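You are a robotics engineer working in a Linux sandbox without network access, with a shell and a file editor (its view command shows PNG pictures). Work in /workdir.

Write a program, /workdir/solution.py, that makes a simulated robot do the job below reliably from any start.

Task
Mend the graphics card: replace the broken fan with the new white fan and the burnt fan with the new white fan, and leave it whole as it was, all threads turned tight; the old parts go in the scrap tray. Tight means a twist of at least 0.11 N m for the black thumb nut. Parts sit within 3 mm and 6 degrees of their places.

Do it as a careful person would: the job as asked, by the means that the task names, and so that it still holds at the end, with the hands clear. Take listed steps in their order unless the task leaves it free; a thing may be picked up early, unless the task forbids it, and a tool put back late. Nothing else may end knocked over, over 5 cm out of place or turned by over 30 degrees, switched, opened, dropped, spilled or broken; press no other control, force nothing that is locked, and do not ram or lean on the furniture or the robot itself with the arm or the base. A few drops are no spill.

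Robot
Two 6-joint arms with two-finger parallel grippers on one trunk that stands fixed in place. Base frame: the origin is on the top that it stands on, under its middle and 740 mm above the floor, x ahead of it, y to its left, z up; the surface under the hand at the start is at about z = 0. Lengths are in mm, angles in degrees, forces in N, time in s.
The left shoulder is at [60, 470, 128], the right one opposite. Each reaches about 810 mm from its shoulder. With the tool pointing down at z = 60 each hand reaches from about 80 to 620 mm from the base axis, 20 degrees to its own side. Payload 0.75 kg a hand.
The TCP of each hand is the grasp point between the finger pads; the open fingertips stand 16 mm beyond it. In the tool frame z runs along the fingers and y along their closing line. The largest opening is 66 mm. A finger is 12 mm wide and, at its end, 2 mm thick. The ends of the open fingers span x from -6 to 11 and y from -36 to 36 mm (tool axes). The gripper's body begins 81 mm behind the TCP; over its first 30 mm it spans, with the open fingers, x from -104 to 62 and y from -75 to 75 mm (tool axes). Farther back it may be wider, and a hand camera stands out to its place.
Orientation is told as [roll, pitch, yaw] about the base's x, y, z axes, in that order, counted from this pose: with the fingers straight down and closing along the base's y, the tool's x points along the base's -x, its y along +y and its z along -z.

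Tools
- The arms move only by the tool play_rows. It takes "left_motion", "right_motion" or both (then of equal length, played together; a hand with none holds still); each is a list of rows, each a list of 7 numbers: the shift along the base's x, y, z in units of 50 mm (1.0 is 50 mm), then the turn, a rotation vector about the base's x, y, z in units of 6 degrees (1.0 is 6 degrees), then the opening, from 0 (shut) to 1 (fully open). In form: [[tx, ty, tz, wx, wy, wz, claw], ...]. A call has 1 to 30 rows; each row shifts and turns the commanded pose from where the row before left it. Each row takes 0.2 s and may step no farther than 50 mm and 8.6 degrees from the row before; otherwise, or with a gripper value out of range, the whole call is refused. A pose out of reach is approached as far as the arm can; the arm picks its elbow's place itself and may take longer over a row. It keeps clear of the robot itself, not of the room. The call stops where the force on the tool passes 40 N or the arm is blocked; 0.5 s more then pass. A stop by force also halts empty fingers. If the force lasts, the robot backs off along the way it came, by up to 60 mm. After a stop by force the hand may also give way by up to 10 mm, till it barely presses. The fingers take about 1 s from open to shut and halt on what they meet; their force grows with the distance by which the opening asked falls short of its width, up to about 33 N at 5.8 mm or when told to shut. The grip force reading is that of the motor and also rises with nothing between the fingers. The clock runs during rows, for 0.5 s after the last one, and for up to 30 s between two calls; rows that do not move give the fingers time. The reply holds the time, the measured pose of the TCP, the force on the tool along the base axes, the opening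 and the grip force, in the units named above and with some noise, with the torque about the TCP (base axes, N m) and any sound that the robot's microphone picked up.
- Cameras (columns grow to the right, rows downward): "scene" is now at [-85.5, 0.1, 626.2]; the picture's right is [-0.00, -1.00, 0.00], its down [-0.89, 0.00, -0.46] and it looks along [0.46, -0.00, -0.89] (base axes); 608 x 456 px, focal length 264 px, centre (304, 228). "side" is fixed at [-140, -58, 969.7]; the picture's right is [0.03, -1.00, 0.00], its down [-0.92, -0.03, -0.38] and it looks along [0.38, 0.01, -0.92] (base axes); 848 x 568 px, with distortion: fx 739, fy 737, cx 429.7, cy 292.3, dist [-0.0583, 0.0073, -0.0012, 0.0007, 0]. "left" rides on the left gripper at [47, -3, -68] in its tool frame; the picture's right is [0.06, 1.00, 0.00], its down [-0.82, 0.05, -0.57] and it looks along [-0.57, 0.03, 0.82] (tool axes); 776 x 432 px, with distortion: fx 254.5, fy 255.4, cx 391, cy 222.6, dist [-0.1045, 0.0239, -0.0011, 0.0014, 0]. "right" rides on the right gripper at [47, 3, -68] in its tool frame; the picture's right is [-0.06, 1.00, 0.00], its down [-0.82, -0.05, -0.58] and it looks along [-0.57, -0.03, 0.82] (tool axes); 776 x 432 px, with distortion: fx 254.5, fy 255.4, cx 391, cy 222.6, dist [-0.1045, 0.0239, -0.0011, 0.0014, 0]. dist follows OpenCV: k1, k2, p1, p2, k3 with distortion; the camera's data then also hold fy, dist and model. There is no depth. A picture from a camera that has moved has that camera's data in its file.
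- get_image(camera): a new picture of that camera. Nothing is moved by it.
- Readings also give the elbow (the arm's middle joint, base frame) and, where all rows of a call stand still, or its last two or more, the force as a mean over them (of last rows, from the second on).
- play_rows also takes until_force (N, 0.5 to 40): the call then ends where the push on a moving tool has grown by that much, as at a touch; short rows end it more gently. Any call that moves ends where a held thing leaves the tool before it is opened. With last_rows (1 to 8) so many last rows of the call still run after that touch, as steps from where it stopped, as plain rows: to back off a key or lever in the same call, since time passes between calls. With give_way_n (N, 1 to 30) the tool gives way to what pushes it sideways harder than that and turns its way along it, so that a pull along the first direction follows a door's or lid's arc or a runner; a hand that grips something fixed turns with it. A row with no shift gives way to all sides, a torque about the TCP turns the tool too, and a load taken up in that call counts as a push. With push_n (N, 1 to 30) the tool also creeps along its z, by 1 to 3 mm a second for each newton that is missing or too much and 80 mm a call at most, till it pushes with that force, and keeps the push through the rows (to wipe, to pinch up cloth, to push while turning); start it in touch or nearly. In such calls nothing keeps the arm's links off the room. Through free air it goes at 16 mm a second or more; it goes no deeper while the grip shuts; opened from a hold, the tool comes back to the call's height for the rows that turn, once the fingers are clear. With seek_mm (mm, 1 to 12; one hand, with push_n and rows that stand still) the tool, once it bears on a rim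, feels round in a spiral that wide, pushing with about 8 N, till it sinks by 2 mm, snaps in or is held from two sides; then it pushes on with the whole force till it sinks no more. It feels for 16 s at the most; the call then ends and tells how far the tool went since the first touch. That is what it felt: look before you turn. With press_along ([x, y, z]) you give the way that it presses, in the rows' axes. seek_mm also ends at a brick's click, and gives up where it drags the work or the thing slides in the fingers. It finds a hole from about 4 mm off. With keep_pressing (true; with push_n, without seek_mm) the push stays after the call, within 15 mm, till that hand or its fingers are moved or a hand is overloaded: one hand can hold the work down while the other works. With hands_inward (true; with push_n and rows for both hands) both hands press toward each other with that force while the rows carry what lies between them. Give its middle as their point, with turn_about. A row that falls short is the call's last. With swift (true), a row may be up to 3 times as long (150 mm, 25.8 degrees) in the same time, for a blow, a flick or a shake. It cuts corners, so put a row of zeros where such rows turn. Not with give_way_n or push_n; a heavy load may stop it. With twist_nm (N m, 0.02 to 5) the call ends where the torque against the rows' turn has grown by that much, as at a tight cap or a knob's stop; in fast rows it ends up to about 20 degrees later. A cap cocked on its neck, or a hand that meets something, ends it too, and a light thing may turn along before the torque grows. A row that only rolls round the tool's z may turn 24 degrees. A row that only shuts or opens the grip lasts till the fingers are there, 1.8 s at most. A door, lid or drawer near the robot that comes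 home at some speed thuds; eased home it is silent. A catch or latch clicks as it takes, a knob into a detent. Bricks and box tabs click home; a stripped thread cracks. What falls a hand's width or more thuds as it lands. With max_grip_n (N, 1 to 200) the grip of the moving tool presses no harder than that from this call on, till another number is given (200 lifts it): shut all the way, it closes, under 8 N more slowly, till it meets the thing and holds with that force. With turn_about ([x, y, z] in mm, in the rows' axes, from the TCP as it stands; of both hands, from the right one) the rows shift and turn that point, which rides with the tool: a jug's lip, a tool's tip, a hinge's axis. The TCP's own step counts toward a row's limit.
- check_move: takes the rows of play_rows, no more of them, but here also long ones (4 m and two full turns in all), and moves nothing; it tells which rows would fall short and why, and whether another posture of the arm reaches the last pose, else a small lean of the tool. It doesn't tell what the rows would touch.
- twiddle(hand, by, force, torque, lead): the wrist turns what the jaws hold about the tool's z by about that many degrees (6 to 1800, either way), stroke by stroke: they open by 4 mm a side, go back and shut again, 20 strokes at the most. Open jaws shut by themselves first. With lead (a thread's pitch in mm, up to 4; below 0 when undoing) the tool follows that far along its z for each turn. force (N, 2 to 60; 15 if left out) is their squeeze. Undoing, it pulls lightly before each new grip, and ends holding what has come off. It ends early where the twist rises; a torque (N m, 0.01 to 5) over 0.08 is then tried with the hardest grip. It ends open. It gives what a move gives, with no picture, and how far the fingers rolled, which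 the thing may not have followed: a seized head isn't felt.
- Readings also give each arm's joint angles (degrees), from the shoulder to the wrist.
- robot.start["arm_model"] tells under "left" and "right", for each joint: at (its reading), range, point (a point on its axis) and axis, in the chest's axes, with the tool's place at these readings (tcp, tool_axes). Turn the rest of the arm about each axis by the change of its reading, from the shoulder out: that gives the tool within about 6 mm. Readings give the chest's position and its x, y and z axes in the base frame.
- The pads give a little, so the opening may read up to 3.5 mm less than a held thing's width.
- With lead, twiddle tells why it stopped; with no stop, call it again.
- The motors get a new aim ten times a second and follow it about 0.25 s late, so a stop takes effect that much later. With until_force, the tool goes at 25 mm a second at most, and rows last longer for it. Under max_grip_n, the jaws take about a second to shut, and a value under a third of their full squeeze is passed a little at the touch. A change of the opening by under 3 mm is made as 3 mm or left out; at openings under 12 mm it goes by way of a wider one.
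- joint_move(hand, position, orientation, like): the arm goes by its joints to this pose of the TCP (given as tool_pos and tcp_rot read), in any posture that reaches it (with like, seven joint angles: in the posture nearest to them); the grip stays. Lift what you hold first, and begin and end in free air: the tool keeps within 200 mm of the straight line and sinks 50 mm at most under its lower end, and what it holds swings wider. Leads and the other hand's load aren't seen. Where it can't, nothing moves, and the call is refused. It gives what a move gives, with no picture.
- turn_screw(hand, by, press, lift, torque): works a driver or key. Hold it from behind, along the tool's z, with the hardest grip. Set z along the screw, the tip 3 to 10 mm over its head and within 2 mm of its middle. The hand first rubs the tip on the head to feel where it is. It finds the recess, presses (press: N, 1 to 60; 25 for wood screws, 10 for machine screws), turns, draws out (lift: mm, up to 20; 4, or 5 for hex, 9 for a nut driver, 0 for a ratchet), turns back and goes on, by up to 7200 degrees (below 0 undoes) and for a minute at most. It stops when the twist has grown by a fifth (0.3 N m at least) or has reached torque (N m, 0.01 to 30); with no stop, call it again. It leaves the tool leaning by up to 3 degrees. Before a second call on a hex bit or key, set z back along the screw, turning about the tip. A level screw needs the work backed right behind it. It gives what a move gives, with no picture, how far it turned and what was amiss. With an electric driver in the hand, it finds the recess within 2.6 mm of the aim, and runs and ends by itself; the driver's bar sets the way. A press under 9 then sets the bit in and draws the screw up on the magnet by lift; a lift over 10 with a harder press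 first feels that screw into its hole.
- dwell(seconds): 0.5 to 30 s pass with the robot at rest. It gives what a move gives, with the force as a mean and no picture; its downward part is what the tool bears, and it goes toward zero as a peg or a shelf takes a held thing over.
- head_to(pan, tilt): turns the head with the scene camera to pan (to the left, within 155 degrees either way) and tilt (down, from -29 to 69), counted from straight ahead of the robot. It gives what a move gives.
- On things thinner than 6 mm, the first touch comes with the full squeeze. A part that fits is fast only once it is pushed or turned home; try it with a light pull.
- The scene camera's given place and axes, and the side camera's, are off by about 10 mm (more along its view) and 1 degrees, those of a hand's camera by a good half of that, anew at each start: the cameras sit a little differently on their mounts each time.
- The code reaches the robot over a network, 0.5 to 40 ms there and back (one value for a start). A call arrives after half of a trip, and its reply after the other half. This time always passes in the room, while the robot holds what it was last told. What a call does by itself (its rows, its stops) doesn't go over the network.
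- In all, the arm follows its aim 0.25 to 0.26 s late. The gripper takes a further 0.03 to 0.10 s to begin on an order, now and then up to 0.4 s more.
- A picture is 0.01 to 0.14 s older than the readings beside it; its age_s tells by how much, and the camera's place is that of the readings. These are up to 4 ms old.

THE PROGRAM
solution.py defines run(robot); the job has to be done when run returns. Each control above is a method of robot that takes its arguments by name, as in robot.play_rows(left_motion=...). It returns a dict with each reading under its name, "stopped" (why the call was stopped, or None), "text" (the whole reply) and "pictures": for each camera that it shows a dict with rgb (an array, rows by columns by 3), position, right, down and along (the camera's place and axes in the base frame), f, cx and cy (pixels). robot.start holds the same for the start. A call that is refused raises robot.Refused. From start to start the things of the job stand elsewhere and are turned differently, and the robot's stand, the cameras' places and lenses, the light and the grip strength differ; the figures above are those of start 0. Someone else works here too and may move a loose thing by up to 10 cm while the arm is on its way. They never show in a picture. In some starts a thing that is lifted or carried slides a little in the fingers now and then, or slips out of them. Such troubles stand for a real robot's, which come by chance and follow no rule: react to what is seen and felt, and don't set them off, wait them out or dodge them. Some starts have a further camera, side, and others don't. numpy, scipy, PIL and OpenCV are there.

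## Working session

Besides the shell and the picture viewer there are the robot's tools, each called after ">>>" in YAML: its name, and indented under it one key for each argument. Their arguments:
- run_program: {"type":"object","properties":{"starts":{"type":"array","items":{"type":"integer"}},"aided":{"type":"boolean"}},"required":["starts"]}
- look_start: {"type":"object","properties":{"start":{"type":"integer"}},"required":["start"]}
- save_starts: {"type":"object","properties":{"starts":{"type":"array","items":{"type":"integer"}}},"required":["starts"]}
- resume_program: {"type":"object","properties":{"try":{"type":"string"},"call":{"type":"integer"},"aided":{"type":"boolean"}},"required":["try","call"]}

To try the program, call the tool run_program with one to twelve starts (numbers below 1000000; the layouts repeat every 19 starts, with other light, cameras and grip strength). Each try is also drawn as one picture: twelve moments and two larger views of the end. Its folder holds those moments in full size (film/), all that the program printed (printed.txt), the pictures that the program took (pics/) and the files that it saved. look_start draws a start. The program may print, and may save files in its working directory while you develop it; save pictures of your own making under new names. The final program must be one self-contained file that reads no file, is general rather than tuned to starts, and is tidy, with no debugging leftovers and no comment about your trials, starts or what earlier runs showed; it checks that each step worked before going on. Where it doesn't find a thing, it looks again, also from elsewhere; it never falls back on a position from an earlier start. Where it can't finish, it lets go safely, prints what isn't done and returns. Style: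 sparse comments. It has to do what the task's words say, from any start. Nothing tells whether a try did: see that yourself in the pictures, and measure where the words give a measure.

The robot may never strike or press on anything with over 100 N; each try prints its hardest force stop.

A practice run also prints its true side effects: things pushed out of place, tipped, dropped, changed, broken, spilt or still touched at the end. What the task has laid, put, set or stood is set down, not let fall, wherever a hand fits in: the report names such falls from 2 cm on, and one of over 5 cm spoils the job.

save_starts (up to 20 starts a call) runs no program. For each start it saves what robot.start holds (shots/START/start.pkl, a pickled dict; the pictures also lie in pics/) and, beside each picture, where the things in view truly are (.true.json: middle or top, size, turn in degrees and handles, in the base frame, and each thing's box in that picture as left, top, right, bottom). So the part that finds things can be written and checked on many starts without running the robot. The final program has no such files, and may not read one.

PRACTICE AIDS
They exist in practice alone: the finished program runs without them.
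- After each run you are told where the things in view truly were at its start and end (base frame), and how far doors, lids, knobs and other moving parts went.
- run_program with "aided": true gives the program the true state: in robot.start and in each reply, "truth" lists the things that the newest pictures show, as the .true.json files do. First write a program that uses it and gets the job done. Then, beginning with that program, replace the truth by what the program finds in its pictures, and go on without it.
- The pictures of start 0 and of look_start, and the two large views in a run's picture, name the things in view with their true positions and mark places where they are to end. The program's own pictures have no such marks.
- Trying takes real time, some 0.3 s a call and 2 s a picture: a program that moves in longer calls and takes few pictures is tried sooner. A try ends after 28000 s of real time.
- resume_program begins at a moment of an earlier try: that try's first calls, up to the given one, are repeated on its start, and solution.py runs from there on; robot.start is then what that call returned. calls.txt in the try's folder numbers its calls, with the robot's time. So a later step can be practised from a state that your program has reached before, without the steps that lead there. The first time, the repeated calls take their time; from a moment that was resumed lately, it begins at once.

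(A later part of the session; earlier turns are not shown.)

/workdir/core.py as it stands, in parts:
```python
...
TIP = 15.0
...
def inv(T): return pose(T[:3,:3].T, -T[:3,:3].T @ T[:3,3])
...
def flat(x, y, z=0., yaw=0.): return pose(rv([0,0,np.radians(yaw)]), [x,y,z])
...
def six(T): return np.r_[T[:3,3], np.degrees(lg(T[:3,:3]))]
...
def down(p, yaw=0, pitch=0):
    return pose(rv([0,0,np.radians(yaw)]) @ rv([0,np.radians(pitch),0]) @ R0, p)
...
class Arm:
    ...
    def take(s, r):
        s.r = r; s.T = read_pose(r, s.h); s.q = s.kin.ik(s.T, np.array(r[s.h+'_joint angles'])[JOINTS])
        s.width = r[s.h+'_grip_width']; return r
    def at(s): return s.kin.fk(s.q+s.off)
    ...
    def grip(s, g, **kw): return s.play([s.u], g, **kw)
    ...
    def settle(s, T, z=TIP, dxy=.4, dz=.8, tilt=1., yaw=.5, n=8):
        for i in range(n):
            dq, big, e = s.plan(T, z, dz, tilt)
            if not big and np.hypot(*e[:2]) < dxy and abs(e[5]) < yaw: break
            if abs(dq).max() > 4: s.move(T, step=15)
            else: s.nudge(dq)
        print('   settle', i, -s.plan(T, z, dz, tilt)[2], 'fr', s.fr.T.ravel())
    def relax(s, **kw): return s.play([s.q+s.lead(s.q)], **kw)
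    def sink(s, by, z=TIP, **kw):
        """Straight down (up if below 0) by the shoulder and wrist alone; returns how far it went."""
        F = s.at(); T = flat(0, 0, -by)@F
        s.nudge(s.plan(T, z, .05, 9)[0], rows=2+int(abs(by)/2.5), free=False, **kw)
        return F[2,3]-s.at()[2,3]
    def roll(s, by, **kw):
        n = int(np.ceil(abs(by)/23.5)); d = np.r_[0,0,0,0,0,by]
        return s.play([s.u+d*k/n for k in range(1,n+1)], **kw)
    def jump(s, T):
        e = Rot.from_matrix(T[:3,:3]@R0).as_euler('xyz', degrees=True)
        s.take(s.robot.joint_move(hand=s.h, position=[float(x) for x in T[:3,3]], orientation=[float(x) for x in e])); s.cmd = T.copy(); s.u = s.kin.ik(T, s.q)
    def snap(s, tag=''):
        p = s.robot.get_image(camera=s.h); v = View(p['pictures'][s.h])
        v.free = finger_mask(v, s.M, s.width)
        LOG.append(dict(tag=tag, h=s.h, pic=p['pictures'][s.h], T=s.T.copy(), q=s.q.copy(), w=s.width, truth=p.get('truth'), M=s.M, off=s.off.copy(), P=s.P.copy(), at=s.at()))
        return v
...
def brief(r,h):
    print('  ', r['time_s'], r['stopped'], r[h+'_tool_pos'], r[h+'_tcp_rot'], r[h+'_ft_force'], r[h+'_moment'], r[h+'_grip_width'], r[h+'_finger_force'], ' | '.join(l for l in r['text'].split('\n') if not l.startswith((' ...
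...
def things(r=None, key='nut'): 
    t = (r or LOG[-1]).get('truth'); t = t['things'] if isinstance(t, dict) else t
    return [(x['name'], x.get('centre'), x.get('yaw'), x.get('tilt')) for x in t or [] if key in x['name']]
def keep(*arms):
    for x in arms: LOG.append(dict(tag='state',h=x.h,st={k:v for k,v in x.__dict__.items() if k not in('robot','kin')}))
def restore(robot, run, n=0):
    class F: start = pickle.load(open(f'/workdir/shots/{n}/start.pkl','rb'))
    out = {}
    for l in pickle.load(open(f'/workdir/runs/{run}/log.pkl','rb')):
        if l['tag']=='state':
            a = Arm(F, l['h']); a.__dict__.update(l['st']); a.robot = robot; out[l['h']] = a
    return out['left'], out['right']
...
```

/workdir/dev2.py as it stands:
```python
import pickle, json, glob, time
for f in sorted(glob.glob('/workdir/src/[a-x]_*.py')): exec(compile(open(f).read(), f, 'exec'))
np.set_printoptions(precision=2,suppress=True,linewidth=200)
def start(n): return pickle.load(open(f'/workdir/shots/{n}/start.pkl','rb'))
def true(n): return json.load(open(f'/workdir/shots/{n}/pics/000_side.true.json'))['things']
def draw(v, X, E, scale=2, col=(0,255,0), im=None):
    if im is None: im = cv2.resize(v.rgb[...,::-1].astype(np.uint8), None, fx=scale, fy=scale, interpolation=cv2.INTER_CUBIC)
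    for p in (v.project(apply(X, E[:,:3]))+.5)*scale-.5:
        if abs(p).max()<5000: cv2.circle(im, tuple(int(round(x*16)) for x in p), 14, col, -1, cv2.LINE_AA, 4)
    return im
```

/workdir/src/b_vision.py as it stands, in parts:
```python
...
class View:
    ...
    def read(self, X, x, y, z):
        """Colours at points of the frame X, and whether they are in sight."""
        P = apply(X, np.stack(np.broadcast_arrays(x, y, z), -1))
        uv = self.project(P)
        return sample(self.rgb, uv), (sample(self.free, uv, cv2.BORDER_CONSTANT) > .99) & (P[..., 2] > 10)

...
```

```bash
cd /workdir && diff core.py solution.py; cat dev.py ortho.py sheet.py; ls runs runs/010*; cat shots/0/pics/000_side.true.json | head -80
```

```text
266a267,297
> def inhand(a,v,H,edges,sig=(2,1,2,1,4,1),reach=(8,5,3,2)):
>     x,q=fit(v,lambda x: inv(a.M)@H@twist(x),edges,np.zeros(6),np.zeros(6),np.diag(1/np.array(sig,float)**2),reach)
>     print('   inhand',x,q['n'],q['share']); return H@twist(x)
> def lean(a, shift, press, rows=3):
>     """wrist shifts the tip sideways while the shoulder bears down"""
>     F,Jm=a.kin.fk(a.q+a.off,True); Jm[:3]+=np.radians(np.cross(Jm[3:].T,F[:3,2]*TIP).T)
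>     dq=np.zeros(6); dq[1]=-press/Jm[2,1]
>     dq[3:]=np.linalg.solve(Jm[[0,1,5],3:],np.r_[shift[:2],0])
>     way=np.sign(dq)*[0,1,0,1,1,0]; way[2]=.4*np.sign(dq[1])
>     base=a.q+a.lead(a.q,way)
>     return a.play([a.u+(base+dq-a.u)*k for k in np.arange(1,rows+1)/rows])
> def main(robot):
>     C=flat(241,-37,0,-85); Ci=inv(C)
>     a,b=restore(robot,'011_start0'); a.fr[3:5,1]=.06; a.frP[3:5,1,1]=1e-6; a.frP[3:5,0,1]=0; a.frP[3:5,1,0]=0
>     S=C@flat(-58,0,48); H=inv(C@down([-57.8,0.1,66.2],0,1))@S
>     a.move(flat(0,0,30)@S@inv(H)); a.jump(a.T)
>     for dx,dy,yw in ((0,0,0),(.7,.7,0),(-.7,-.7,0),(.7,-.7,.4),(-.7,.7,-.4),(0,0,.7),(0,0,-.7),(1.2,0,0)):
>         t=a.r['time_s']
>         v=a.snap('h'); H=inhand(a,v,H,dot_edges(v,(0,),12))
>         rel=lambda: six(inv(S)@a.at()@H)
>         P=S@twist(np.array([1+dx,1+dy,4.5+.0,2,-2,yw]))
>         a.settle(flat(0,0,3)@P@inv(H),dxy=.6,dz=1.2,tilt=.5,yaw=.3,n=6); print('hover',rel())
>         a.sink(rel()[2]-4.5+2); print('touch',rel())
>         d=C[:3,:3]@[-1,-1,0]
>         lean(a,d*3,2.5); print('slide',rel(),a.r['left_ft_force'])
>         for k in range(3):
>             lean(a,d*1.5,4); print('press',rel(),a.r['left_ft_force'])
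>             if rel()[2]<1.8: break
>         print('TRY',dx,dy,yw,a.r['time_s']-t,things(a.r,'broken'),things(a.r,'clamp'))
>         a.relax(); a.sink(-12); a.move(flat(0,0,20)@S@inv(H),step=8)
>     a.snap('end'); keep(a,b)
exec(open('/workdir/core.py').read())
from scipy.optimize import least_squares
def draw(v, X, E, scale=2, col=(0,255,0), im=None):
    if im is None: im = cv2.resize(v.rgb[...,::-1], None, fx=scale, fy=scale, interpolation=cv2.INTER_CUBIC)
    for p in (v.proj(app(X, E[:,:3]))+.5)*scale-.5:
        if abs(p).max()<5000: cv2.circle(im, tuple(int(round(x*16)) for x in p), 14, col, -1, cv2.LINE_AA, 4)
    return im
def truth(l, name):
    t = l['truth']; t = t['things'] if isinstance(t, dict) else t
    return [x for x in t if x['name']==name]
class FakeRobot:
    def __init__(s, n): s.start = pickle.load(open(f'/workdir/shots/{n}/start.pkl','rb'))
exec(open('/workdir/dev.py').read())
def ortho(v, X, z, x0,x1,y0,y1, s=6, gamma=.6):
    xs=np.arange(x0,x1,1/s); ys=np.arange(y1,y0,-1/s); G=np.stack(np.meshgrid(xs,ys)+[np.full((len(ys),len(xs)),z)],-1) if isinstance(np.meshgrid(xs,ys),list) else np.stack(list(np.meshgrid(xs,ys))+[np.full((len(ys),len(xs)),z)],-1)
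    uv=v.proj(app(X,G)).astype(np.float32)
    im=cv2.remap(v.rgb[...,::-1].copy(),uv[...,0],uv[...,1],cv2.INTER_CUBIC)
    im=(255*(im/255.)**gamma).astype(np.uint8)
    for x in range(int(np.ceil(x0/10))*10,int(x1),10): cv2.line(im,(int((x-x0)*s),0),(int((x-x0)*s),8),(0,255,0)); cv2.putText(im,str(x),(int((x-x0)*s)-8,20),0,.35,(0,255,0))
    for y in range(int(np.ceil(y0/10))*10,int(y1),10): cv2.line(im,(0,int((y1-y)*s)),(8,int((y1-y)*s)),(0,255,0)); cv2.putText(im,str(y),(10,int((y1-y)*s)+4),0,.35,(0,255,0))
    return im
import sys,glob,cv2,numpy as np
d=sorted(glob.glob('runs/*'))[-1] if sys.argv[1]=='last' else glob.glob('runs/'+sys.argv[1]+'*')[0]
fs=[f for f in sorted(glob.glob(d+'/pics/*.png')) if not f.split('/')[-1].startswith('000')]
sel=eval('np.arange(len(fs))['+sys.argv[2]+']') if len(sys.argv)>2 else range(len(fs))
crop=[int(x) for x in sys.argv[3].split(',')] if len(sys.argv)>3 else [0,776,0,432,2]
ims=[]
for i in sel:
    im=cv2.imread(fs[i]); im=cv2.resize(im,(776,432)) if im.shape[1]!=776 else im
    im=im[crop[2]:crop[3],crop[0]:crop[1]]; s=1552/crop[4]/im.shape[1]; im=cv2.resize(im,None,fx=s,fy=s,interpolation=cv2.INTER_CUBIC if s>1 else cv2.INTER_AREA)
    cv2.putText(im,f'{i} '+fs[i].split('/')[-1][:-4],(5,20),0,.6,(0,255,0),2); ims.append(im)
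while len(ims)%crop[4]: ims.append(ims[0]*0)
cv2.imwrite('v/a.png',np.vstack([np.hstack(ims[i:i+crop[4]]) for i in range(0,len(ims),crop[4])])); print(d,len(fs))
runs:
002_start0
003_start0
004_start0
005_start0
006_start0
007_start0
008_start0
009_start0
010_start0
011_start0
012_start0
013_start0
014_start0

runs/010_start0:
calls.txt
film
film.png
log.pkl
pics
printed.txt
solution.py
{"time_s": 0.0, "things": [{"name": "clamped graphics card", "centre": [241.0, -37.0, 36.0], "size": [290.0, 120.0, 72.0], "yaw": -85.0, "tilt": 0, "foot_top_z": [0.0, 72.0], "box": [311, 259, 530, 352]}, {"name": "white fan", "centre": [219.0, 310.0, 10.0], "size": [50.0, 50.0, 12.0], "yaw": -85.0, "tilt": 0, "foot_top_z": [4.0, 16.0], "box": [152, 292, 193, 330]}, {"name": "white fan", "centre": [241.0, -37.0, 54.0], "size": [50.0, 50.0, 12.0], "yaw": -85.0, "tilt": 0, "foot_top_z": [48.0, 60.0], "box": [404, 275, 437, 305]}, {"name": "white fan", "centre": [239.0, 243.0, 10.0], "size": [50.0, 50.0, 12.0], "yaw": -173.0, "tilt": 0, "foot_top_z": [4.0, 16.0], "box": [203, 280, 241, 319]}, {"name": "red shroud", "centre": [241.0, -37.0, 59.0], "size": [216.0, 58.0, 9.0], "yaw": -85.0, "tilt": 0, "foot_top_z": [54.0, 63.0], "box": [339, 266, 504, 317]}, {"name": "black thumb nut", "centre": [232.0, 62.0, 72.0], "size": [18.0, 18.0, 18.0], "yaw": -85.0, "tilt": 0, "foot_top_z": [63.0, 81.0], "box": [338, 282, 353, 299]}, {"name": "black thumb nut", "centre": [250.0, -135.0, 72.0], "size": [18.0, 18.0, 18.0], "yaw": -85.0, "tilt": 0, "foot_top_z": [63.0, 81.0], "box": [489, 274, 503, 291]}, {"name": "broken fan", "centre": [236.0, 21.0, 54.0], "size": [50.0, 50.0, 12.0], "yaw": -85.0, "tilt": 0, "foot_top_z": [48.0, 60.0], "box": [361, 278, 394, 308]}, {"name": "burnt fan", "centre": [246.0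, -95.0, 54.0], "size": [50.0, 50.0, 12.0], "yaw": -85.0, "tilt": 0, "foot_top_z": [48.0, 60.0], "box": [448, 273, 481, 303]}, {"name": "vga scrap", "top": [248.0, -337.0, 4.0], "size": [158.0, 98.0], "yaw": -79.0}, {"name": "graphics card leaflet", "centre": [475.0, -76.0, 133.0], "size": [420.0, 193.0, 265.0], "yaw": -89.0, "tilt": 0, "foot_top_z": [0.0, 265.0], "box": [288, 11, 630, 222]}, {"name": "scrap tray", "centre": [248.0, -337.0, 14.0], "size": [170.0, 110.0, 28.0], "yaw": -79.0, "tilt": 0, "foot_top_z": [0.0, 28.0], "box": [567, 258, 708, 354]}, {"name": "spares tray", "centre": [223.0, 268.0, 6.0], "size": [170.0, 100.0, 12.0], "yaw": -85.0, "tilt": 0, "foot_top_z": [0.0, 12.0], "box": [139, 274, 266, 349]}]}
```

View /workdir/start0/pics/000_scene.png

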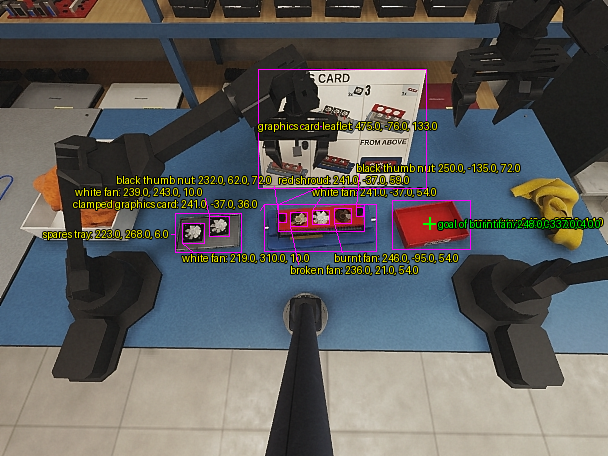

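View /workdir/start0/pics/000_left.png

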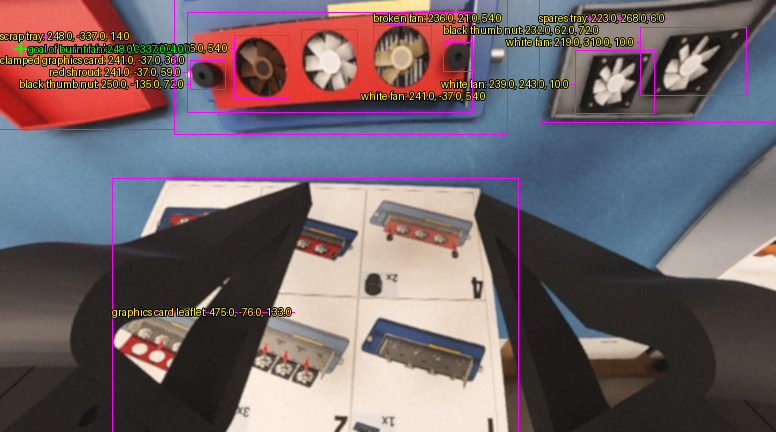

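```bash
cd /workdir && for r in 010 011 012; do echo "=== $r"; awk '/^def main/,0' runs/${r}_start0/solution.py; done; head -c 5000 runs/010_start0/printed.txt
```

```text
=== 010
def main(robot):
    C=flat(241,-37,0,-85); Ci=inv(C)
    a = Arm(robot,'left'); b=Arm(robot,'right')
    for x in (a,b):
        x.M,q = calibrate(View(robot.start['pictures'][x.h]), x.M0); x.jump(x.T)
    unscrew(a,C,-99)
    put(a,down([345,230,27],-60),.6)
    a.move(down([290,330,240]))
    unscrew(b,C,99)
    put(b,down([110,-210,27],90),.6)
    b.move(down([290,-330,240]))
    a.move(C@down([0,0,200]),g=1); a.move(C@down([0,0,120]))
    v=a.snap('s120'); a.fix(v,C,shroud_edges(v),(16,10,6,3,2))
    a.settle(C@down([0,0,90])); v=a.snap('s90'); a.fix(v,C,shroud_edges(v))
    a.settle(C@down([0,0,90])); a.move(C@down([0,0,55+TIP]),step=8); a.settle(C@down([0,0,55+TIP]))
    v=a.snap('s70'); a.fix(v,C,shroud_edges(v))
    a.grip(0); brief(a.r,'left'); a.snap('gripped')
    for k in range(3):
        print(a.sink(-5), things(a.r,'shroud')); brief(a.r,'left')
    a.snap('lift')
    a.move(C@down([0,0,110]),step=10); a.snap('lift2')
    put(a,down([125,170,1+TIP],-90),1)
    for X,z in ((-99,160),(-58,130),(0,130),(-58,95),(0,95),(-99,110)):
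        a.move(flat(0,0,20)@C@down([X,0,z])); a.move(C@down([X,0,z])); a.snap('bare')
    for X,Y,z,yaw in ((-58,30,120,90),(-58,-30,120,-90),(0,30,150,90),(0,-50,110,-90)):
        a.jump(C@down([X,Y,z+40],yaw)); a.move(C@down([X,Y,z],yaw)); a.snap('bare')
    a.move(down([230,270,200],-85));a.move(down([230,270,120],-85)); a.snap('spares')
    a.move(down([219,310,60],-85)); a.snap('spares')
    a.move(down([290,330,240]))
    for x in (a,b): LOG.append(dict(tag='state',h=x.h,st={k:v for k,v in x.__dict__.items() if k not in('robot','r','kin')}))
    LOG.append(dict(tag='scene',pic=robot.get_image(camera='scene')['pictures']['scene']))
=== 011
def main(robot):
    C=flat(241,-37,0,-85); Ci=inv(C)
    a,b=restore(robot,'010_start0')
    a.move(C@down([-58,0,200])); a.move(C@down([-58,0,100]),g=.95)
    v=a.snap('f'); a.fix(v,C,dot_edges(v,(-58,0,58)),(4,3,2))
    G=C@down([-58,0,51.5+TIP])
    a.settle(flat(0,0,14)@G,dz=1.5); a.sink(14); a.settle(G)
    v=a.snap('f'); a.fix(v,C,dot_edges(v,(-58,0,58)),(3,2))
    a.grip(0); brief(a.r,'left'); G=a.at(); print(Ci@G); v=a.snap('gripped')
    for k in range(4):
        print(a.sink(-4*(k+1)), things(a.r,'broken')); brief(a.r,'left')
        if (Ci@a.at())[2,3]>80: break
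    v=a.snap('lift')
    a.move(C@down([-58,0,110]),step=10); a.snap('lift2')
    for X,Y,z,yaw in ((-10,0,100,0),(-20,20,100,0),(-58,50,100,90),(-80,55,95,90),(-58,-50,100,-90),(-30,-30,95,-90)):
        a.move(C@down([X,Y,z+20],yaw)); a.move(C@down([X,Y,z],yaw)); a.snap('seat')
    a.move(flat(0,0,40)@G); a.settle(flat(0,0,10)@G); v=a.snap('hover')
    for dx,dy in ((0,0),(.6,0),(1.2,0),(2,0),(3,0),(0,.6),(0,1.2),(0,2),(0,3),(0,0)):
        a.settle(C@flat(dx,dy,8)@Ci@G,dxy=.25,n=10); p0=(Ci@a.at())[:3,3]-(Ci@G)[:3,3]
        a.sink(11); p1=(Ci@a.at())[:3,3]-(Ci@G)[:3,3]; brief(a.r,'left')
        a.sink(8); p2=(Ci@a.at())[:3,3]-(Ci@G)[:3,3]; brief(a.r,'left')
        print('TRY',dx,dy,p0,p1,p2,things(a.r,'broken'))
        a.sink(-12)
    a.snap('end'); keep(a,b)
=== 012
def main(robot):
    C=flat(241,-37,0,-85); Ci=inv(C)
    a,b=restore(robot,'011_start0')
    a.move(C@down([-58,0,100])); a.relax()
    u=a.u.copy()
    def go(tag,u,n=1):
        a.play([u]*n); LOG.append(dict(tag=tag,u=u.copy(),q=a.q.copy(),f=a.r['left_ft_force'],m=a.r['left_moment'],j=a.r['left_joint angles']))
    for j in (3,4):
        for d in [1]*12+[-1]*24+[1]*12:
            u[j]+=d*.04; go(('ramp',j),u)
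    rng=np.random.default_rng(0); u0=u.copy()
    for k in range(60):
        u[3:5]=u0[3:5]+rng.uniform(-1,1,2)*.35; go(('rand',0),u,2)
    for k in range(30):
        u[3:5]=u0[3:5]+rng.uniform(-1,1,2)*.35; go(('rand2',0),u,2); go(('rand3',0),u,5)
   fix 195 0.99 0.15 off [ 0.06  0.38 -0.39  0.89 -0.95 -0.45] jump [-1.29 -6.12 -0.86 -1.23  0.43 -0.37]
   fix 144 0.94 0.10 off [ 0.19  0.36 -0.41  0.78 -0.94 -0.4 ] jump [-0.58 -0.28  0.22  0.02 -0.1  -0.11]
   settle 4 [-0.24 -0.02  0.34 -0.14 -0.1  -0.1 ] fr [ 0.09 -0.28  0.21 -0.09 -0.03  0.04  0.37  0.79  0.35  0.05  0.04  0.34]
   settle 7 [-0.56  0.75 -1.95  0.41  0.11  0.1 ] fr [ 0.09 -0.29  0.3  -0.02  0.07  0.04  0.37  0.72  0.36  0.06  0.03  0.34]
   settle 1 [-0.23  0.13  0.44 -0.01  0.04 -0.2 ] fr [ 0.09 -0.27  0.3  -0.04  0.07  0.04  0.37  0.71  0.36  0.06  0.03  0.34]
   settle 2 [ 0.33 -0.21  0.7  -0.19 -0.19 -0.09] fr [ 0.09 -0.28  0.3  -0.03  0.06  0.07  0.37  0.69  0.36  0.05  0.03  0.35]
   settle 4 [ 0.15  0.33 -0.16 -0.03 -0.31  0.1 ] fr [ 0.09 -0.23  0.3   0.02  0.02  0.04  0.37  0.69  0.36  0.05  0.04  0.37]
   settle 2 [ 0.01 -0.54 -0.09 -0.27 -0.14  0.01] fr [ 0.09 -0.25  0.3   0.05  0.03  0.04  0.37  0.7   0.36  0.05  0.04  0.37]
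   settle 2 [-0.1  -0.2   0.15 -0.13 -0.11 -0.  ] fr [ 0.09 -0.25  0.3  -0.01  0.02  0.02  0.37  0.7   0.36  0.06  0.04  0.36]
PULL 5 -0.000313043394584156 [('black thumb nut', [232.0, 62.0, 76.0], -90.0, 0), ('black thumb nut', [250.0, -135.0, 72.0], -85.0, 0)]
   settle 1 [ 0.55 -0.23 -0.19 -0.26 -0.28 -0.3 ] fr [ 0.09 -0.25  0.3   0.01  0.05  0.02  0.37  0.7   0.36  0.06  0.04  0.36]
PULL 6 -0.00032642195921539496 [('black thumb nut', [232.0, 62.0, 77.0], -155.0, 0), ('black thumb nut', [250.0, -135.0, 72.0], -85.0, 0)]
   settle 1 [ 0.05 -0.45 -0.14 -0.31 -0.36 -0.4 ] fr [ 0.09 -0.25  0.3   0.    0.1   0.02  0.37  0.7   0.36  0.06  0.04  0.36]
PULL 7 5.436821589429968 [('black thumb nut', [232.0, 62.0, 83.0], 147.0, 2), ('black thumb nut', [250.0, -135.0, 72.0], -85.0, 0)]
sink 4.729452931750217 26.912229393005333 [-3.3, 2.8, 8.6]
[('clamped graphics card', [241.0, -37.0, 36.0], -85.0, 0), ('white fan', [219.0, 310.0, 10.0], -85.0, 0), ('white fan', [241.0, -37.0, 54.0], -85.0, 0), ('white fan', [239.0, 243.0, 10.0], -173.0, 0), ('red shroud', [241.0, -37.0, 59.0], -85.0, 0), ('black thumb nut', [343.0, 232.0, 9.0], 6.0, 0), ('black thumb nut', [250.0, -135.0, 72.0], -85.0, 0), ('broken fan', [236.0, 21.0, 54.0], -85.0, 0), ('burnt fan', [246.0, -95.0, 54.0], -85.0, 0), ('vga scrap', None, -79.0, None), ('spares tray', [223.0, 268.0, 6.0], -85.0, 0), ('scrap tray', [248.0, -337.0, 14.0], -79.0, 0), ('graphics card leaflet', [475.0, -76.0, 133.0], -89.0, 0), ('orange staff t-shirt', [327.0, 597.0, 48.0], None, None), ('wash basket', [350.0, 605.0, 35.0], -90.0, 0)]
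   fix 195 1.00 0.10 off [-0.03  0.52 -0.17 -1.18  1.29 -2.75] jump [ 1.91 -5.11 -2.53 -2.   -0.14  2.99]
   fix 156 0.99 0.14 off [-0.27  0.76 -0.51 -0.97  1.6  -3.01] jump [ 1.16  0.14  0.11 -0.08  0.27 -0.06]
   settle 7 [ 0.73  0.82 -0.58 -0.05  0.46  0.1 ] fr [-0.14 -0.08  0.11 -0.07  0.14  0.12  0.31  0.63  0.31  0.06  0.04  0.41]
   settle 7 [ 0.12  0.57  0.46 -0.04  0.38 -0.1 ] fr [-0.06 -0.12  0.18 -0.05 -0.13  0.2   0.35  0.63  0.32  0.07  0.06  0.44]
   settle 7 [ 1.23 -0.31 -0.36 -0.33 -0.24 -0.11] fr [-0.06 -0.12  0.18 -0.08 -0.11  0.17  0.35  0.63  0.32  0.08  0.06  0.45]
   settle 0 [ 0.32  0.27 -0.7  -0.43 -0.15 -0.  ] fr [-0.06 -0.12  0.18 -0.08 -0.11  0.17  0.35  0.63  0.32  0.08  0.06  0.45]
   settle 1 [ 0.09 -0.36 -0.93 -0.53 -0.05 -0.4 ] fr [-0.06 -0.19  0.18 -0.08 -0.12  0.17  0.35  0.7   0.32  0.08  0.06  0.45]
   settle 1 [ 0.01  0.39  0.38 -0.03 -0.14 -0.39] fr [-0.06 -0.19  0.18 -0.1  -0.12  0.17  0.35  0.7   0.32  0.07  0.06  0.45]
   settle 1 [ 0.4   0.43  0.62  0.07 -0.44 -0.4 ] fr [-0.06 -0.19  0.18 -0.08 -0.07  0.17  0.35  0.7   0.32  0.08  0.06  0.45]
PULL 5 0.09331271742487957 [('black thumb nut', [343.0, 232.0, 9.0], 6.0, 0), ('black thumb nut', [250.0, -135.0, 76.0], -93.0, 0)]
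   settle 0 [ 0.45  0.39  0.86  0.28 -0.61  0.  ] fr [-0.06 -0.19  0.18 -0.08 -0.07  0.17  0.35  0.7   0.32  0.08  0.06  0.45]
PULL 6 0.1021481255921799 [('black thumb nut', [343.0, 232.0, 9.0], 6.0, 0), ('black thumb nut', [250.0, -135.0, 77.0], -156.0, 0)]
   settle 4 [ 0.57  0.01  0.54 -0.02 -0.63 -0.  ] fr [-0.06 -0.17  0.18 -0.01  0.02  0.21  0.35  0.71  0.32  0.07  0.06  0.45]
PULL 7 4.612378856155743 [('black thumb nut', [343.0, 232.0, 9.0], 6.0, 0), ('black thumb nut', [249.0, -137.0, 81.0], 144.0, 0)]
sink 3.862144120834728 26.67607857556243 [-0.8, -11.2, 20.8]
[('clamped graphics card', [241.0, -37.0, 36.0], -85.0, 0), ('white fan', [219.0, 310.0, 10.0], -85.0, 0), ('white fan', [241.0, -37.0, 54.0], -85.0, 0), ('white fan', [239.0, 243.0, 10.0], -173.0, 0), ('red shroud', [241.0, -37.0, 59.0], -85.0, 0), ('black thumb nut', [343.0, 232.0, 9.0], 6.0, 0), ('black thumb nut', [112.0, -214.0, 9.0], 21.0, 0), ('broken fan', [235.0, 21.0, 54.0], -85.0, 0), ('burnt fan', [246.0, -95.0, 54.0], -85.0, 0), ('vga scrap', None, -79.0, None), ('scrap tray', [248.0, -337.0, 14.0], -79.0, 0), ('spares tray', [223.0, 268.0, 6.0], -85.0, 0), ('orange staff t-shirt', [327.0, 597.0, 48.0
```

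```bash
cd /workdir && python3 -c "
exec(open('dev2.py').read())
for n in range(19):
    t=true(n); s=start(n)
    g=lambda k:[ (tuple(int(c) for c in x['centre'][:2]),int(x['yaw'])) for x in t if x['name']==k]
    print(n,'card',g('clamped graphics card'),'spares',g('spares tray'),'scrap',g('scrap tray'),'leaf',g('graphics card leaflet'),[f for f in g('white fan')], 'side' in s['pictures'], np.round(s['left_tool_pos']), np.round(s['right_tool_pos']))
s=start(0)
print({k:v for k,v in s.items() if k!='pictures'})
"

```

```text
0 card [((241, -37), -85)] spares [((223, 268), -85)] scrap [((248, -337), -79)] leaf [((475, -76), -89)] [((219, 310), -85), ((241, -37), -85), ((239, 243), -173)] True [287.  23. 223.] [ 294. -298.  332.]
1 card [((255, 57), -89)] spares [((209, 365), -110)] scrap [((244, -255), -79)] leaf [((488, 120), -76)] [((224, 405), -110), ((255, 57), -89), ((195, 326), -110)] True [322. 145. 224.] [ 325. -137.  224.]
2 card [((220, 34), -108)] spares [((229, 365), -119)] scrap [((249, -243), -74)] leaf [((476, 109), -82)] [((249, 402), -119), ((220, 34), -108), ((209, 328), -119)] True [321. 147. 252.] [ 366. -200.  224.]
3 card [((221, 21), -110)] spares [((218, 285), -98)] scrap [((251, -284), -80)] leaf [((461, 130), -86)] [((224, 326), -98), ((221, 21), -110), ((211, 243), -98)] True [329. 128. 224.] [ 305. -180.  280.]
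4 card [((138, -31), -90)] spares [((209, 319), -95)] scrap [((207, -299), -108)] leaf [((400, 112), -85)] [((212, 361), -95), ((138, -31), -90), ((205, 277), -95)] True [287.   2. 222.] [ 326. -398.  253.]
5 card [((158, -24), -96)] spares [((190, 269), -96)] scrap [((192, -297), -113)] leaf [((427, 120), -108)] [((194, 311), -96), ((158, -24), -96), ((203, 227), 165)] True [396. 472. 280.] [ 288. -360.  288.]
6 card [((222, -61), -78)] spares [((203, 221), -97)] scrap [((238, -354), -69)] leaf [] [((208, 263), -97), ((222, -61), -78), ((197, 179), -97)] True [394. 469. 202.] [ 282. -310.  335.]
7 card [((180, 147), -113)] spares [((240, 424), -88)] scrap [((182, -180), -83)] leaf [((450, 253), -78)] [((239, 466), -88), ((180, 147), -113), ((242, 382), -88)] True [271. 410. 316.] [ 395. -470.  202.]
8 card [((223, 162), -81)] spares [((226, 446), -90)] scrap [((249, -144), -79)] leaf [((488, 141), -102)] [((239, 488), -27), ((223, 162), -81), ((226, 404), -90)] True [360. 349. 293.] [ 394. -470.  202.]
9 card [((215, -56), -83)] spares [((183, 252), -88)] scrap [((250, -376), -62)] leaf [((490, -44), -89)] [((182, 294), -88), ((215, -56), -83), ((184, 210), -88)] True [288.   7. 222.] [ 293. -394.  280.]
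10 card [((170, 123), -103)] spares [((222, 401), -120)] scrap [((234, -152), -57)] leaf [((465, 155), -83)] [((254, 428), 154), ((170, 123), -103), ((201, 365), -120)] True [374. 422. 256.] [ 395. -470.  202.]
11 card [((248, 30), -101)] spares [((233, 347), -64)] scrap [((214, -249), -60)] leaf [((485, 36), -81)] [((214, 385), -64), ((248, 30), -101), ((251, 310), -64)] True [281.  66. 264.] [ 312. -164.  225.]
12 card [((158, 28), -94)] spares [((186, 301), -91)] scrap [((216, -259), -69)] leaf [((427, 95), -72)] [((187, 343), -91), ((158, 28), -94), ((186, 259), -91)] True [330. 124. 224.] [ 312. -164.  224.]
13 card [((191, 23), -81)] spares [((202, 328), -82)] scrap [((207, -289), -119)] leaf [((437, 11), -85)] [((196, 369), -82), ((191, 23), -81), ((208, 286), -82)] True [336. 106. 223.] [ 296. -192.  269.]
14 card [((170, -12), -78)] spares [((239, 259), -83)] scrap [((220, -303), -83)] leaf [((432, 4), -96)] [((234, 300), -83), ((170, -12), -78), ((244, 217), -83)] True [347.  61. 223.] [ 293. -299.  321.]
15 card [((224, 25), -73)] spares [((188, 295), -85)] scrap [((196, -262), -104)] leaf [((469, 9), -84)] [((184, 337), -85), ((224, 25), -73), ((191, 253), -85)] True [344.  81. 223.] [ 362. -207.  225.]
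16 card [((241, -88), -88)] spares [((239, 199), -107)] scrap [((223, -379), -67)] leaf [((478, -69), -89)] [((252, 239), -107), ((241, -88), -88), ((227, 159), -107)] True [395. 469. 202.] [ 255. -375.  316.]
17 card [((217, 50), -82)] spares [((203, 327), -115)] scrap [((203, -251), -105)] leaf [((430, 58), -91)] [((221, 365), -115), ((217, 50), -82), ((185, 289), -115)] True [319. 154. 224.] [ 316. -156.  275.]
18 card [((269, -95), -92)] spares [((186, 237), -92)] scrap [((235, -373), -66)] leaf [((488, -105), -82)] [((187, 279), -92), ((269, -95), -92), ((184, 195), -92)] True [394. 472. 202.] [ 275. -416.  318.]
{'stopped': None, 'text': 'time_s: 0.0\nleft_tool_pos: [287.2, 23.2, 223.3]\nleft_tcp_rot: [1.2, 0.6, -0.5]\nleft_ft_force: [-0.6, -0.2, -0.7]\nleft_moment: [-0.05, 0.02, 0.02]\nleft_grip_width: 66.0\nleft_finger_force: 0.0\nleft_joint angles: [63.1, 33.8, 0.0, 41.0, 0.0, 106.5, 62.5]\nleft_elbow: [158.1, 277.0, 344.1]\nright_tool_pos: [293.8, -298.4, 332.0]\nright_tcp_rot: [-0.6, 0.8, 0.1]\nright_ft_force: [0.6, 0.1, -0.2]\nright_moment: [-0.01, 0.01, 0.0]\nright_grip_width: 66.0\nright_finger_force: 0.3\nright_joint angles: [36.3, -9.4, 0.0, 80.3, 0.0, 110.0, 36.1]\nright_elbow: [68.1, -464.0, 434.0]\nchest position: [-0.1, 0.0, 128.0]\nchest axes: [[1.0, 0.0, 0.0], [0.0, 1.0, 0.0], [0.0, 0.0, 1.0]]\nhead pan, tilt: [-0.1, 62.9]', 'time_s': 0.0, 'left_tool_pos': [287.2, 23.2, 223.3], 'left_tcp_rot': [1.2, 0.6, -0.5], 'left_ft_force': [-0.6, -0.2, -0.7], 'left_moment': [-0.05, 0.02, 0.02], 'left_grip_width': 66.0, 'left_finger_force': 0.0, 'left_joint angles': [63.1, 33.8, 0.0, 41.0, 0.0, 106.5, 62.5], 'left_elbow': [158.1, 277.0, 344.1], 'right_tool_pos': [293.8, -298.4, 332.0], 'right_tcp_rot': [-0.6, 0.8, 0.1], 'right_ft_force': [0.6, 0.1, -0.2], 'right_moment':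 [-0.01, 0.01, 0.0], 'right_grip_width': 66.0, 'right_finger_force': 0.3, 'right_joint angles': [36.3, -9.4, 0.0, 80.3, 0.0, 110.0, 36.1], 'right_elbow': [68.1, -464.0, 434.0], 'chest position': [-0.1, 0.0, 128.0], 'chest axes': [[1.0, 0.0, 0.0], [0.0, 1.0, 0.0], [0.0, 0.0, 1.0]], 'head pan, tilt': [-0.1, 62.9], 'arm_model': {'left': {'at': [63.05, 33.8, 0.01, 41.02, 0.03, 106.52, 62.55], 'range': [[-175.0, 175.0], [-104.0, 70.0], [0.0, 0.0], [2.0, 178.0], [-175.0, 175.0], [-105.0, 126.0], [-175.0, 175.0]], 'point': [[60.0, 470.0, -48.0], [60.0, 470.0, 0.0], [60.0, 470.0, 0.0], [158.0, 277.1, 216.2], [245.5, 105.1, 268.6], [289.3, 19.0, 294.8], [288.1, 21.2, 190.0]], 'axis': [[0.0, 0.0, -1.0], [0.8914, 0.4532, 0.0], [0.0, 0.0, 0.0], [0.8914, 0.4532, 0.0], [-0.4373, 0.8603, -0.2618], [0.8915, 0.453, -0.0005], [0.0111, -0.0206, 0.9997]], 'slides': [False, False, False, False, False, False, False], 'tcp': [287.1, 23.1, 95.1], 'tool_axes': [[-0.9999, 0.0081, 0.0104], [0.0083, 0.9998, 0.0205], [-0.0103, 0.0206, -0.9997]]}, 'right': {'at': [36.27, -9.39, 0.0, 80.32, 0.02, 110.04, 36.1], 'range': [[-175.0, 175.0], [-104.0, 70.0], [0.0, 0.0], [2.0, 178.0], [-175.0, 175.0], [-105.0, 126.0], [-175.0, 175.0]], 'point': [[60.0, -470.0, -48.0], [60.0, -470.0, 0.0], [60.0, -470.0, 0.0], [67.9, -464.2, 305.7], [220.3, -352.4, 371.1], [296.5, -296.5, 403.7], [295.0, -297.5, 299.0]], 'axis': [[0.0, 0.0, 1.0], [-0.5916, 0.8062, 0.0], [0.0, 0.0, 0.0], [-0.5916, 0.8062, 0.0], [0.762, 0.5591, 0.3267], [-0.5917, 0.8061, 0.0004], [-0.0139, -0.0097, -0.9999]], 'slides': [False, False, False, False, False, False, False], 'tcp': [293.8, -298.4, 204.0], 'tool_axes': [[-0.9999, -0.0023, 0.0131], [-0.0024, 1.0, -0.0097], [-0.0131, -0.0097, -0.9999]]}}}
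```

```bash
cd /workdir && diff core.py runs/010_start0/solution.py | sed -n '1,140p' | grep -A45 'def unscrew'; python3 sheet.py 010 '::3' 0,776,0,432,4
```

```text
> def unscrew(a,C,X):
>     Ci=inv(C); yaw=0 if X<0 else 180; sg=1 if a.h=='left' else -1
>     a.move(C@down([X,0,220],yaw))
>     a.move(C@down([X,0,150],yaw))
>     v=a.snap('hi'); a.fix(v,C,shroud_edges(v),(24,16,10,6,3,2))
>     a.move(C@down([X,0,112],yaw), g=.45)
>     v=a.snap('lo'); a.fix(v,C,shroud_edges(v))
>     a.roll(-150*sg-a.u[5])
>     def goal(z):
>         T=Ci@a.at(); return C@down([X,0,z],np.degrees(np.arctan2(-T[0,1],T[1,1])))
>     a.settle(goal(112),dz=2)
>     zt=74.5
>     a.move(goal(zt+TIP),step=10)
>     for k in range(14):
>         a.settle(goal(zt+TIP),dxy=.6,dz=1)
>         a.grip(0); a.roll(300*sg)
>         if k>4:
>             up=-a.sink(-5); print('PULL',k,up,things(a.r))
>             if up>3: break
>             a.relax()
>         a.grip(.45); a.roll(-150*sg-a.u[5]); zt+=.65
>     a.move(goal(125),step=10); a.roll(-a.u[5])
> def put(a,T,g):
>     a.move(flat(0,0,90)@T); a.move(flat(0,0,6)@T,step=12)
>     for k in range(5):
>         d=a.sink(8); print('sink',d,a.at()[2,3],a.r[a.h+'_ft_force'])
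>         if d<5.5: break
>     a.relax(); a.snap('put'); a.grip(g); a.move(flat(0,0,30)@a.at(),step=10); a.snap('put30'); a.move(flat(0,0,50)@a.at()); a.snap('put80'); print(things(key=''))
> def main(robot):
>     C=flat(241,-37,0,-85); Ci=inv(C)
>     a = Arm(robot,'left'); b=Arm(robot,'right')
>     for x in (a,b):
>         x.M,q = calibrate(View(robot.start['pictures'][x.h]), x.M0); x.jump(x.T)
>     unscrew(a,C,-99)
>     put(a,down([345,230,27],-60),.6)
>     a.move(down([290,330,240]))
>     unscrew(b,C,99)
>     put(b,down([110,-210,27],90),.6)
>     b.move(down([290,-330,240]))
>     a.move(C@down([0,0,200]),g=1); a.move(C@down([0,0,120]))
>     v=a.snap('s120'); a.fix(v,C,shroud_edges(v),(16,10,6,3,2))
>     a.settle(C@down([0,0,90])); v=a.snap('s90'); a.fix(v,C,shroud_edges(v))
>     a.settle(C@down([0,0,90])); a.move(C@down([0,0,55+TIP]),step=8); a.settle(C@down([0,0,55+TIP]))
>     v=a.snap('s70'); a.fix(v,C,shroud_edges(v))
>     a.grip(0); brief(a.r,'left'); a.snap('gripped')
>     for k in range(3):
runs/010_start0 32
```

View /workdir/v/a.png

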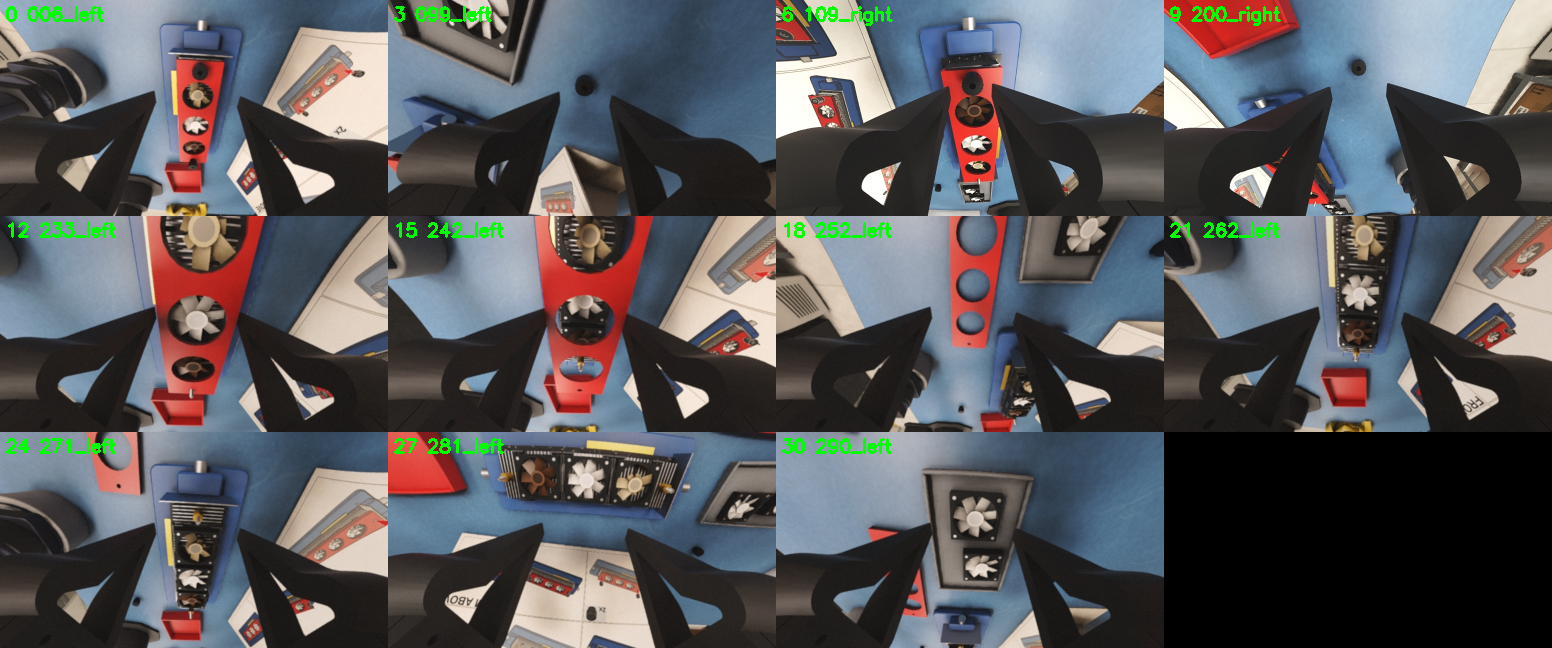

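```bash
cd /workdir && sed -n '1,12p;78,102p' runs/010_start0/calls.txt | cut -c1-200; python3 -c "
import pickle,numpy as np
np.set_printoptions(precision=2,suppress=True,linewidth=200)
for i,l in enumerate(pickle.load(open('runs/010_start0/log.pkl','rb'))): print(i,l['tag'],l.get('h'),l.get('off'))
"
```

```text
1 1.1 s joint_move
2 1.9 s joint_move
3 5.5 s play_rows
4 6.8 s play_rows
5 6.9 s get_image
6 8.1 s play_rows
7 8.1 s get_image
8 9.9 s play_rows
9 10.8 s play_rows
10 11.8 s play_rows
11 12.7 s play_rows
12 13.6 s play_rows
78 115.8 s play_rows
79 115.8 s get_image
80 116.9 s play_rows
81 117.0 s get_image
82 119.7 s play_rows
83 123.5 s play_rows
84 124.8 s play_rows
85 124.9 s get_image
86 126.0 s play_rows
87 126.1 s get_image
88 128.2 s play_rows
89 129.2 s play_rows
90 130.1 s play_rows
91 131.1 s play_rows
92 132.0 s play_rows
93 132.9 s play_rows
94 133.9 s play_rows
95 134.8 s play_rows
96 135.8 s play_rows
97 137.1 s play_rows
98 138.1 s play_rows
99 139.0 s play_rows
100 139.9 s play_rows
101 140.9 s play_rows
102 141.8 s play_rows
0 hi left [0. 0. 0. 0. 0. 0.]
1 lo left [ 0.06  0.38 -0.39  0.89 -0.95 -0.45]
2 put left [ 0.19  0.36 -0.41  0.78 -0.94 -0.4 ]
3 put30 left [ 0.19  0.36 -0.41  0.78 -0.94 -0.4 ]
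4 put80 left [ 0.19  0.36 -0.41  0.78 -0.94 -0.4 ]
5 hi right [0. 0. 0. 0. 0. 0.]
6 lo right [-0.03  0.52 -0.17 -1.18  1.29 -2.75]
7 put right [-0.27  0.76 -0.51 -0.97  1.6  -3.01]
8 put30 right [-0.27  0.76 -0.51 -0.97  1.6  -3.01]
9 put80 right [-0.27  0.76 -0.51 -0.97  1.6  -3.01]
10 s120 left [ 0.19  0.36 -0.41  0.78 -0.94 -0.4 ]
11 s90 left [ 0.19  0.25 -0.3   0.58 -0.97 -0.11]
12 s70 left [ 0.25  0.21 -0.27  0.54 -1.   -0.  ]
13 gripped left [ 0.32  0.25 -0.38  0.43 -0.92  0.01]
14 lift left [ 0.32  0.25 -0.38  0.43 -0.92  0.01]
15 lift2 left [ 0.32  0.25 -0.38  0.43 -0.92  0.01]
16 put left [ 0.32  0.25 -0.38  0.43 -0.92  0.01]
17 put30 left [ 0.32  0.25 -0.38  0.43 -0.92  0.01]
18 put80 left [ 0.32  0.25 -0.38  0.43 -0.92  0.01]
19 bare left [ 0.32  0.25 -0.38  0.43 -0.92  0.01]
20 bare left [ 0.32  0.25 -0.38  0.43 -0.92  0.01]
21 bare left [ 0.32  0.25 -0.38  0.43 -0.92  0.01]
22 bare left [ 0.32  0.25 -0.38  0.43 -0.92  0.01]
23 bare left [ 0.32  0.25 -0.38  0.43 -0.92  0.01]
24 bare left [ 0.32  0.25 -0.38  0.43 -0.92  0.01]
25 bare left [ 0.32  0.25 -0.38  0.43 -0.92  0.01]
26 bare left [ 0.32  0.25 -0.38  0.43 -0.92  0.01]
27 bare left [ 0.32  0.25 -0.38  0.43 -0.92  0.01]
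28 bare left [ 0.32  0.25 -0.38  0.43 -0.92  0.01]
29 spares left [ 0.32  0.25 -0.38  0.43 -0.92  0.01]
30 spares left [ 0.32  0.25 -0.38  0.43 -0.92  0.01]
31 state left None
32 state right None
33 scene None None
```

```bash
cd /workdir && sed -n '64,80p' runs/010_start0/calls.txt | cut -c1-200
cat > exp.py <<'EOF'
def main(robot):
    C=flat(241,-37,0,-85); Ci=inv(C)
    a,b=restore(robot,'010_start0'); a.fr[3:5,1]=.06; a.frP[3:5,1,1]=1e-6; a.frP[3:5,0,1]=0; a.frP[3:5,1,0]=0
    a.take(robot.start); a.off=np.array([.19,.36,-.41,.78,-.94,-.4]); a.g=0; a.jump(a.T)
    print(six(Ci@a.at()), a.q, things(a.r))
    a.snap('held')
    def goal(z):
        T=Ci@a.at(); return C@down([-99,0,z],np.degrees(np.arctan2(-T[0,1],T[1,1])))
    rel=lambda: (Ci@a.at()@flat(0,0,TIP))[:3,3]-[-99,0,0]
    a.roll(150-a.u[5])
    a.settle(goal(87+TIP),dxy=.5); print('hover',rel(),things(a.r))
    for k in range(3):
        d=a.sink(5); print('sink',d,rel(),things(a.r)); brief(a.r,'left')
        if d<3: break
    for k in range(12):
        for i in range(4):
            a.roll(-75); print('  roll',k,i,'%.2f'%(a.u[5]-a.q[5]),a.r['left_moment'],a.r['left_ft_force'],rel(),things(a.r)[:2], a.r['text'].count('crack'))
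            if abs(a.u[5]-a.q[5])>1.5: break
        if abs(a.u[5]-a.q[5])>1.5: break
        z=rel()[2]
        a.relax(); a.grip(.45); a.roll(150-a.u[5]); a.settle(goal(max(z,74.5)+TIP),dxy=.6,dz=1); a.grip(0)
    brief(a.r,'left')
    a.snap('end'); keep(a,b)
EOF
cat core.py exp.py > solution.py
```

```text
64 93.9 s play_rows
65 97.0 s play_rows
66 98.0 s play_rows
67 98.9 s play_rows
68 102.0 s play_rows
69 103.4 s play_rows
70 104.7 s play_rows
71 106.6 s play_rows
72 108.8 s play_rows
73 111.1 s play_rows
74 112.7 s play_rows
75 113.4 s play_rows
76 113.5 s get_image
77 114.4 s play_rows
78 115.8 s play_rows
79 115.8 s get_image
80 116.9 s play_rows
```

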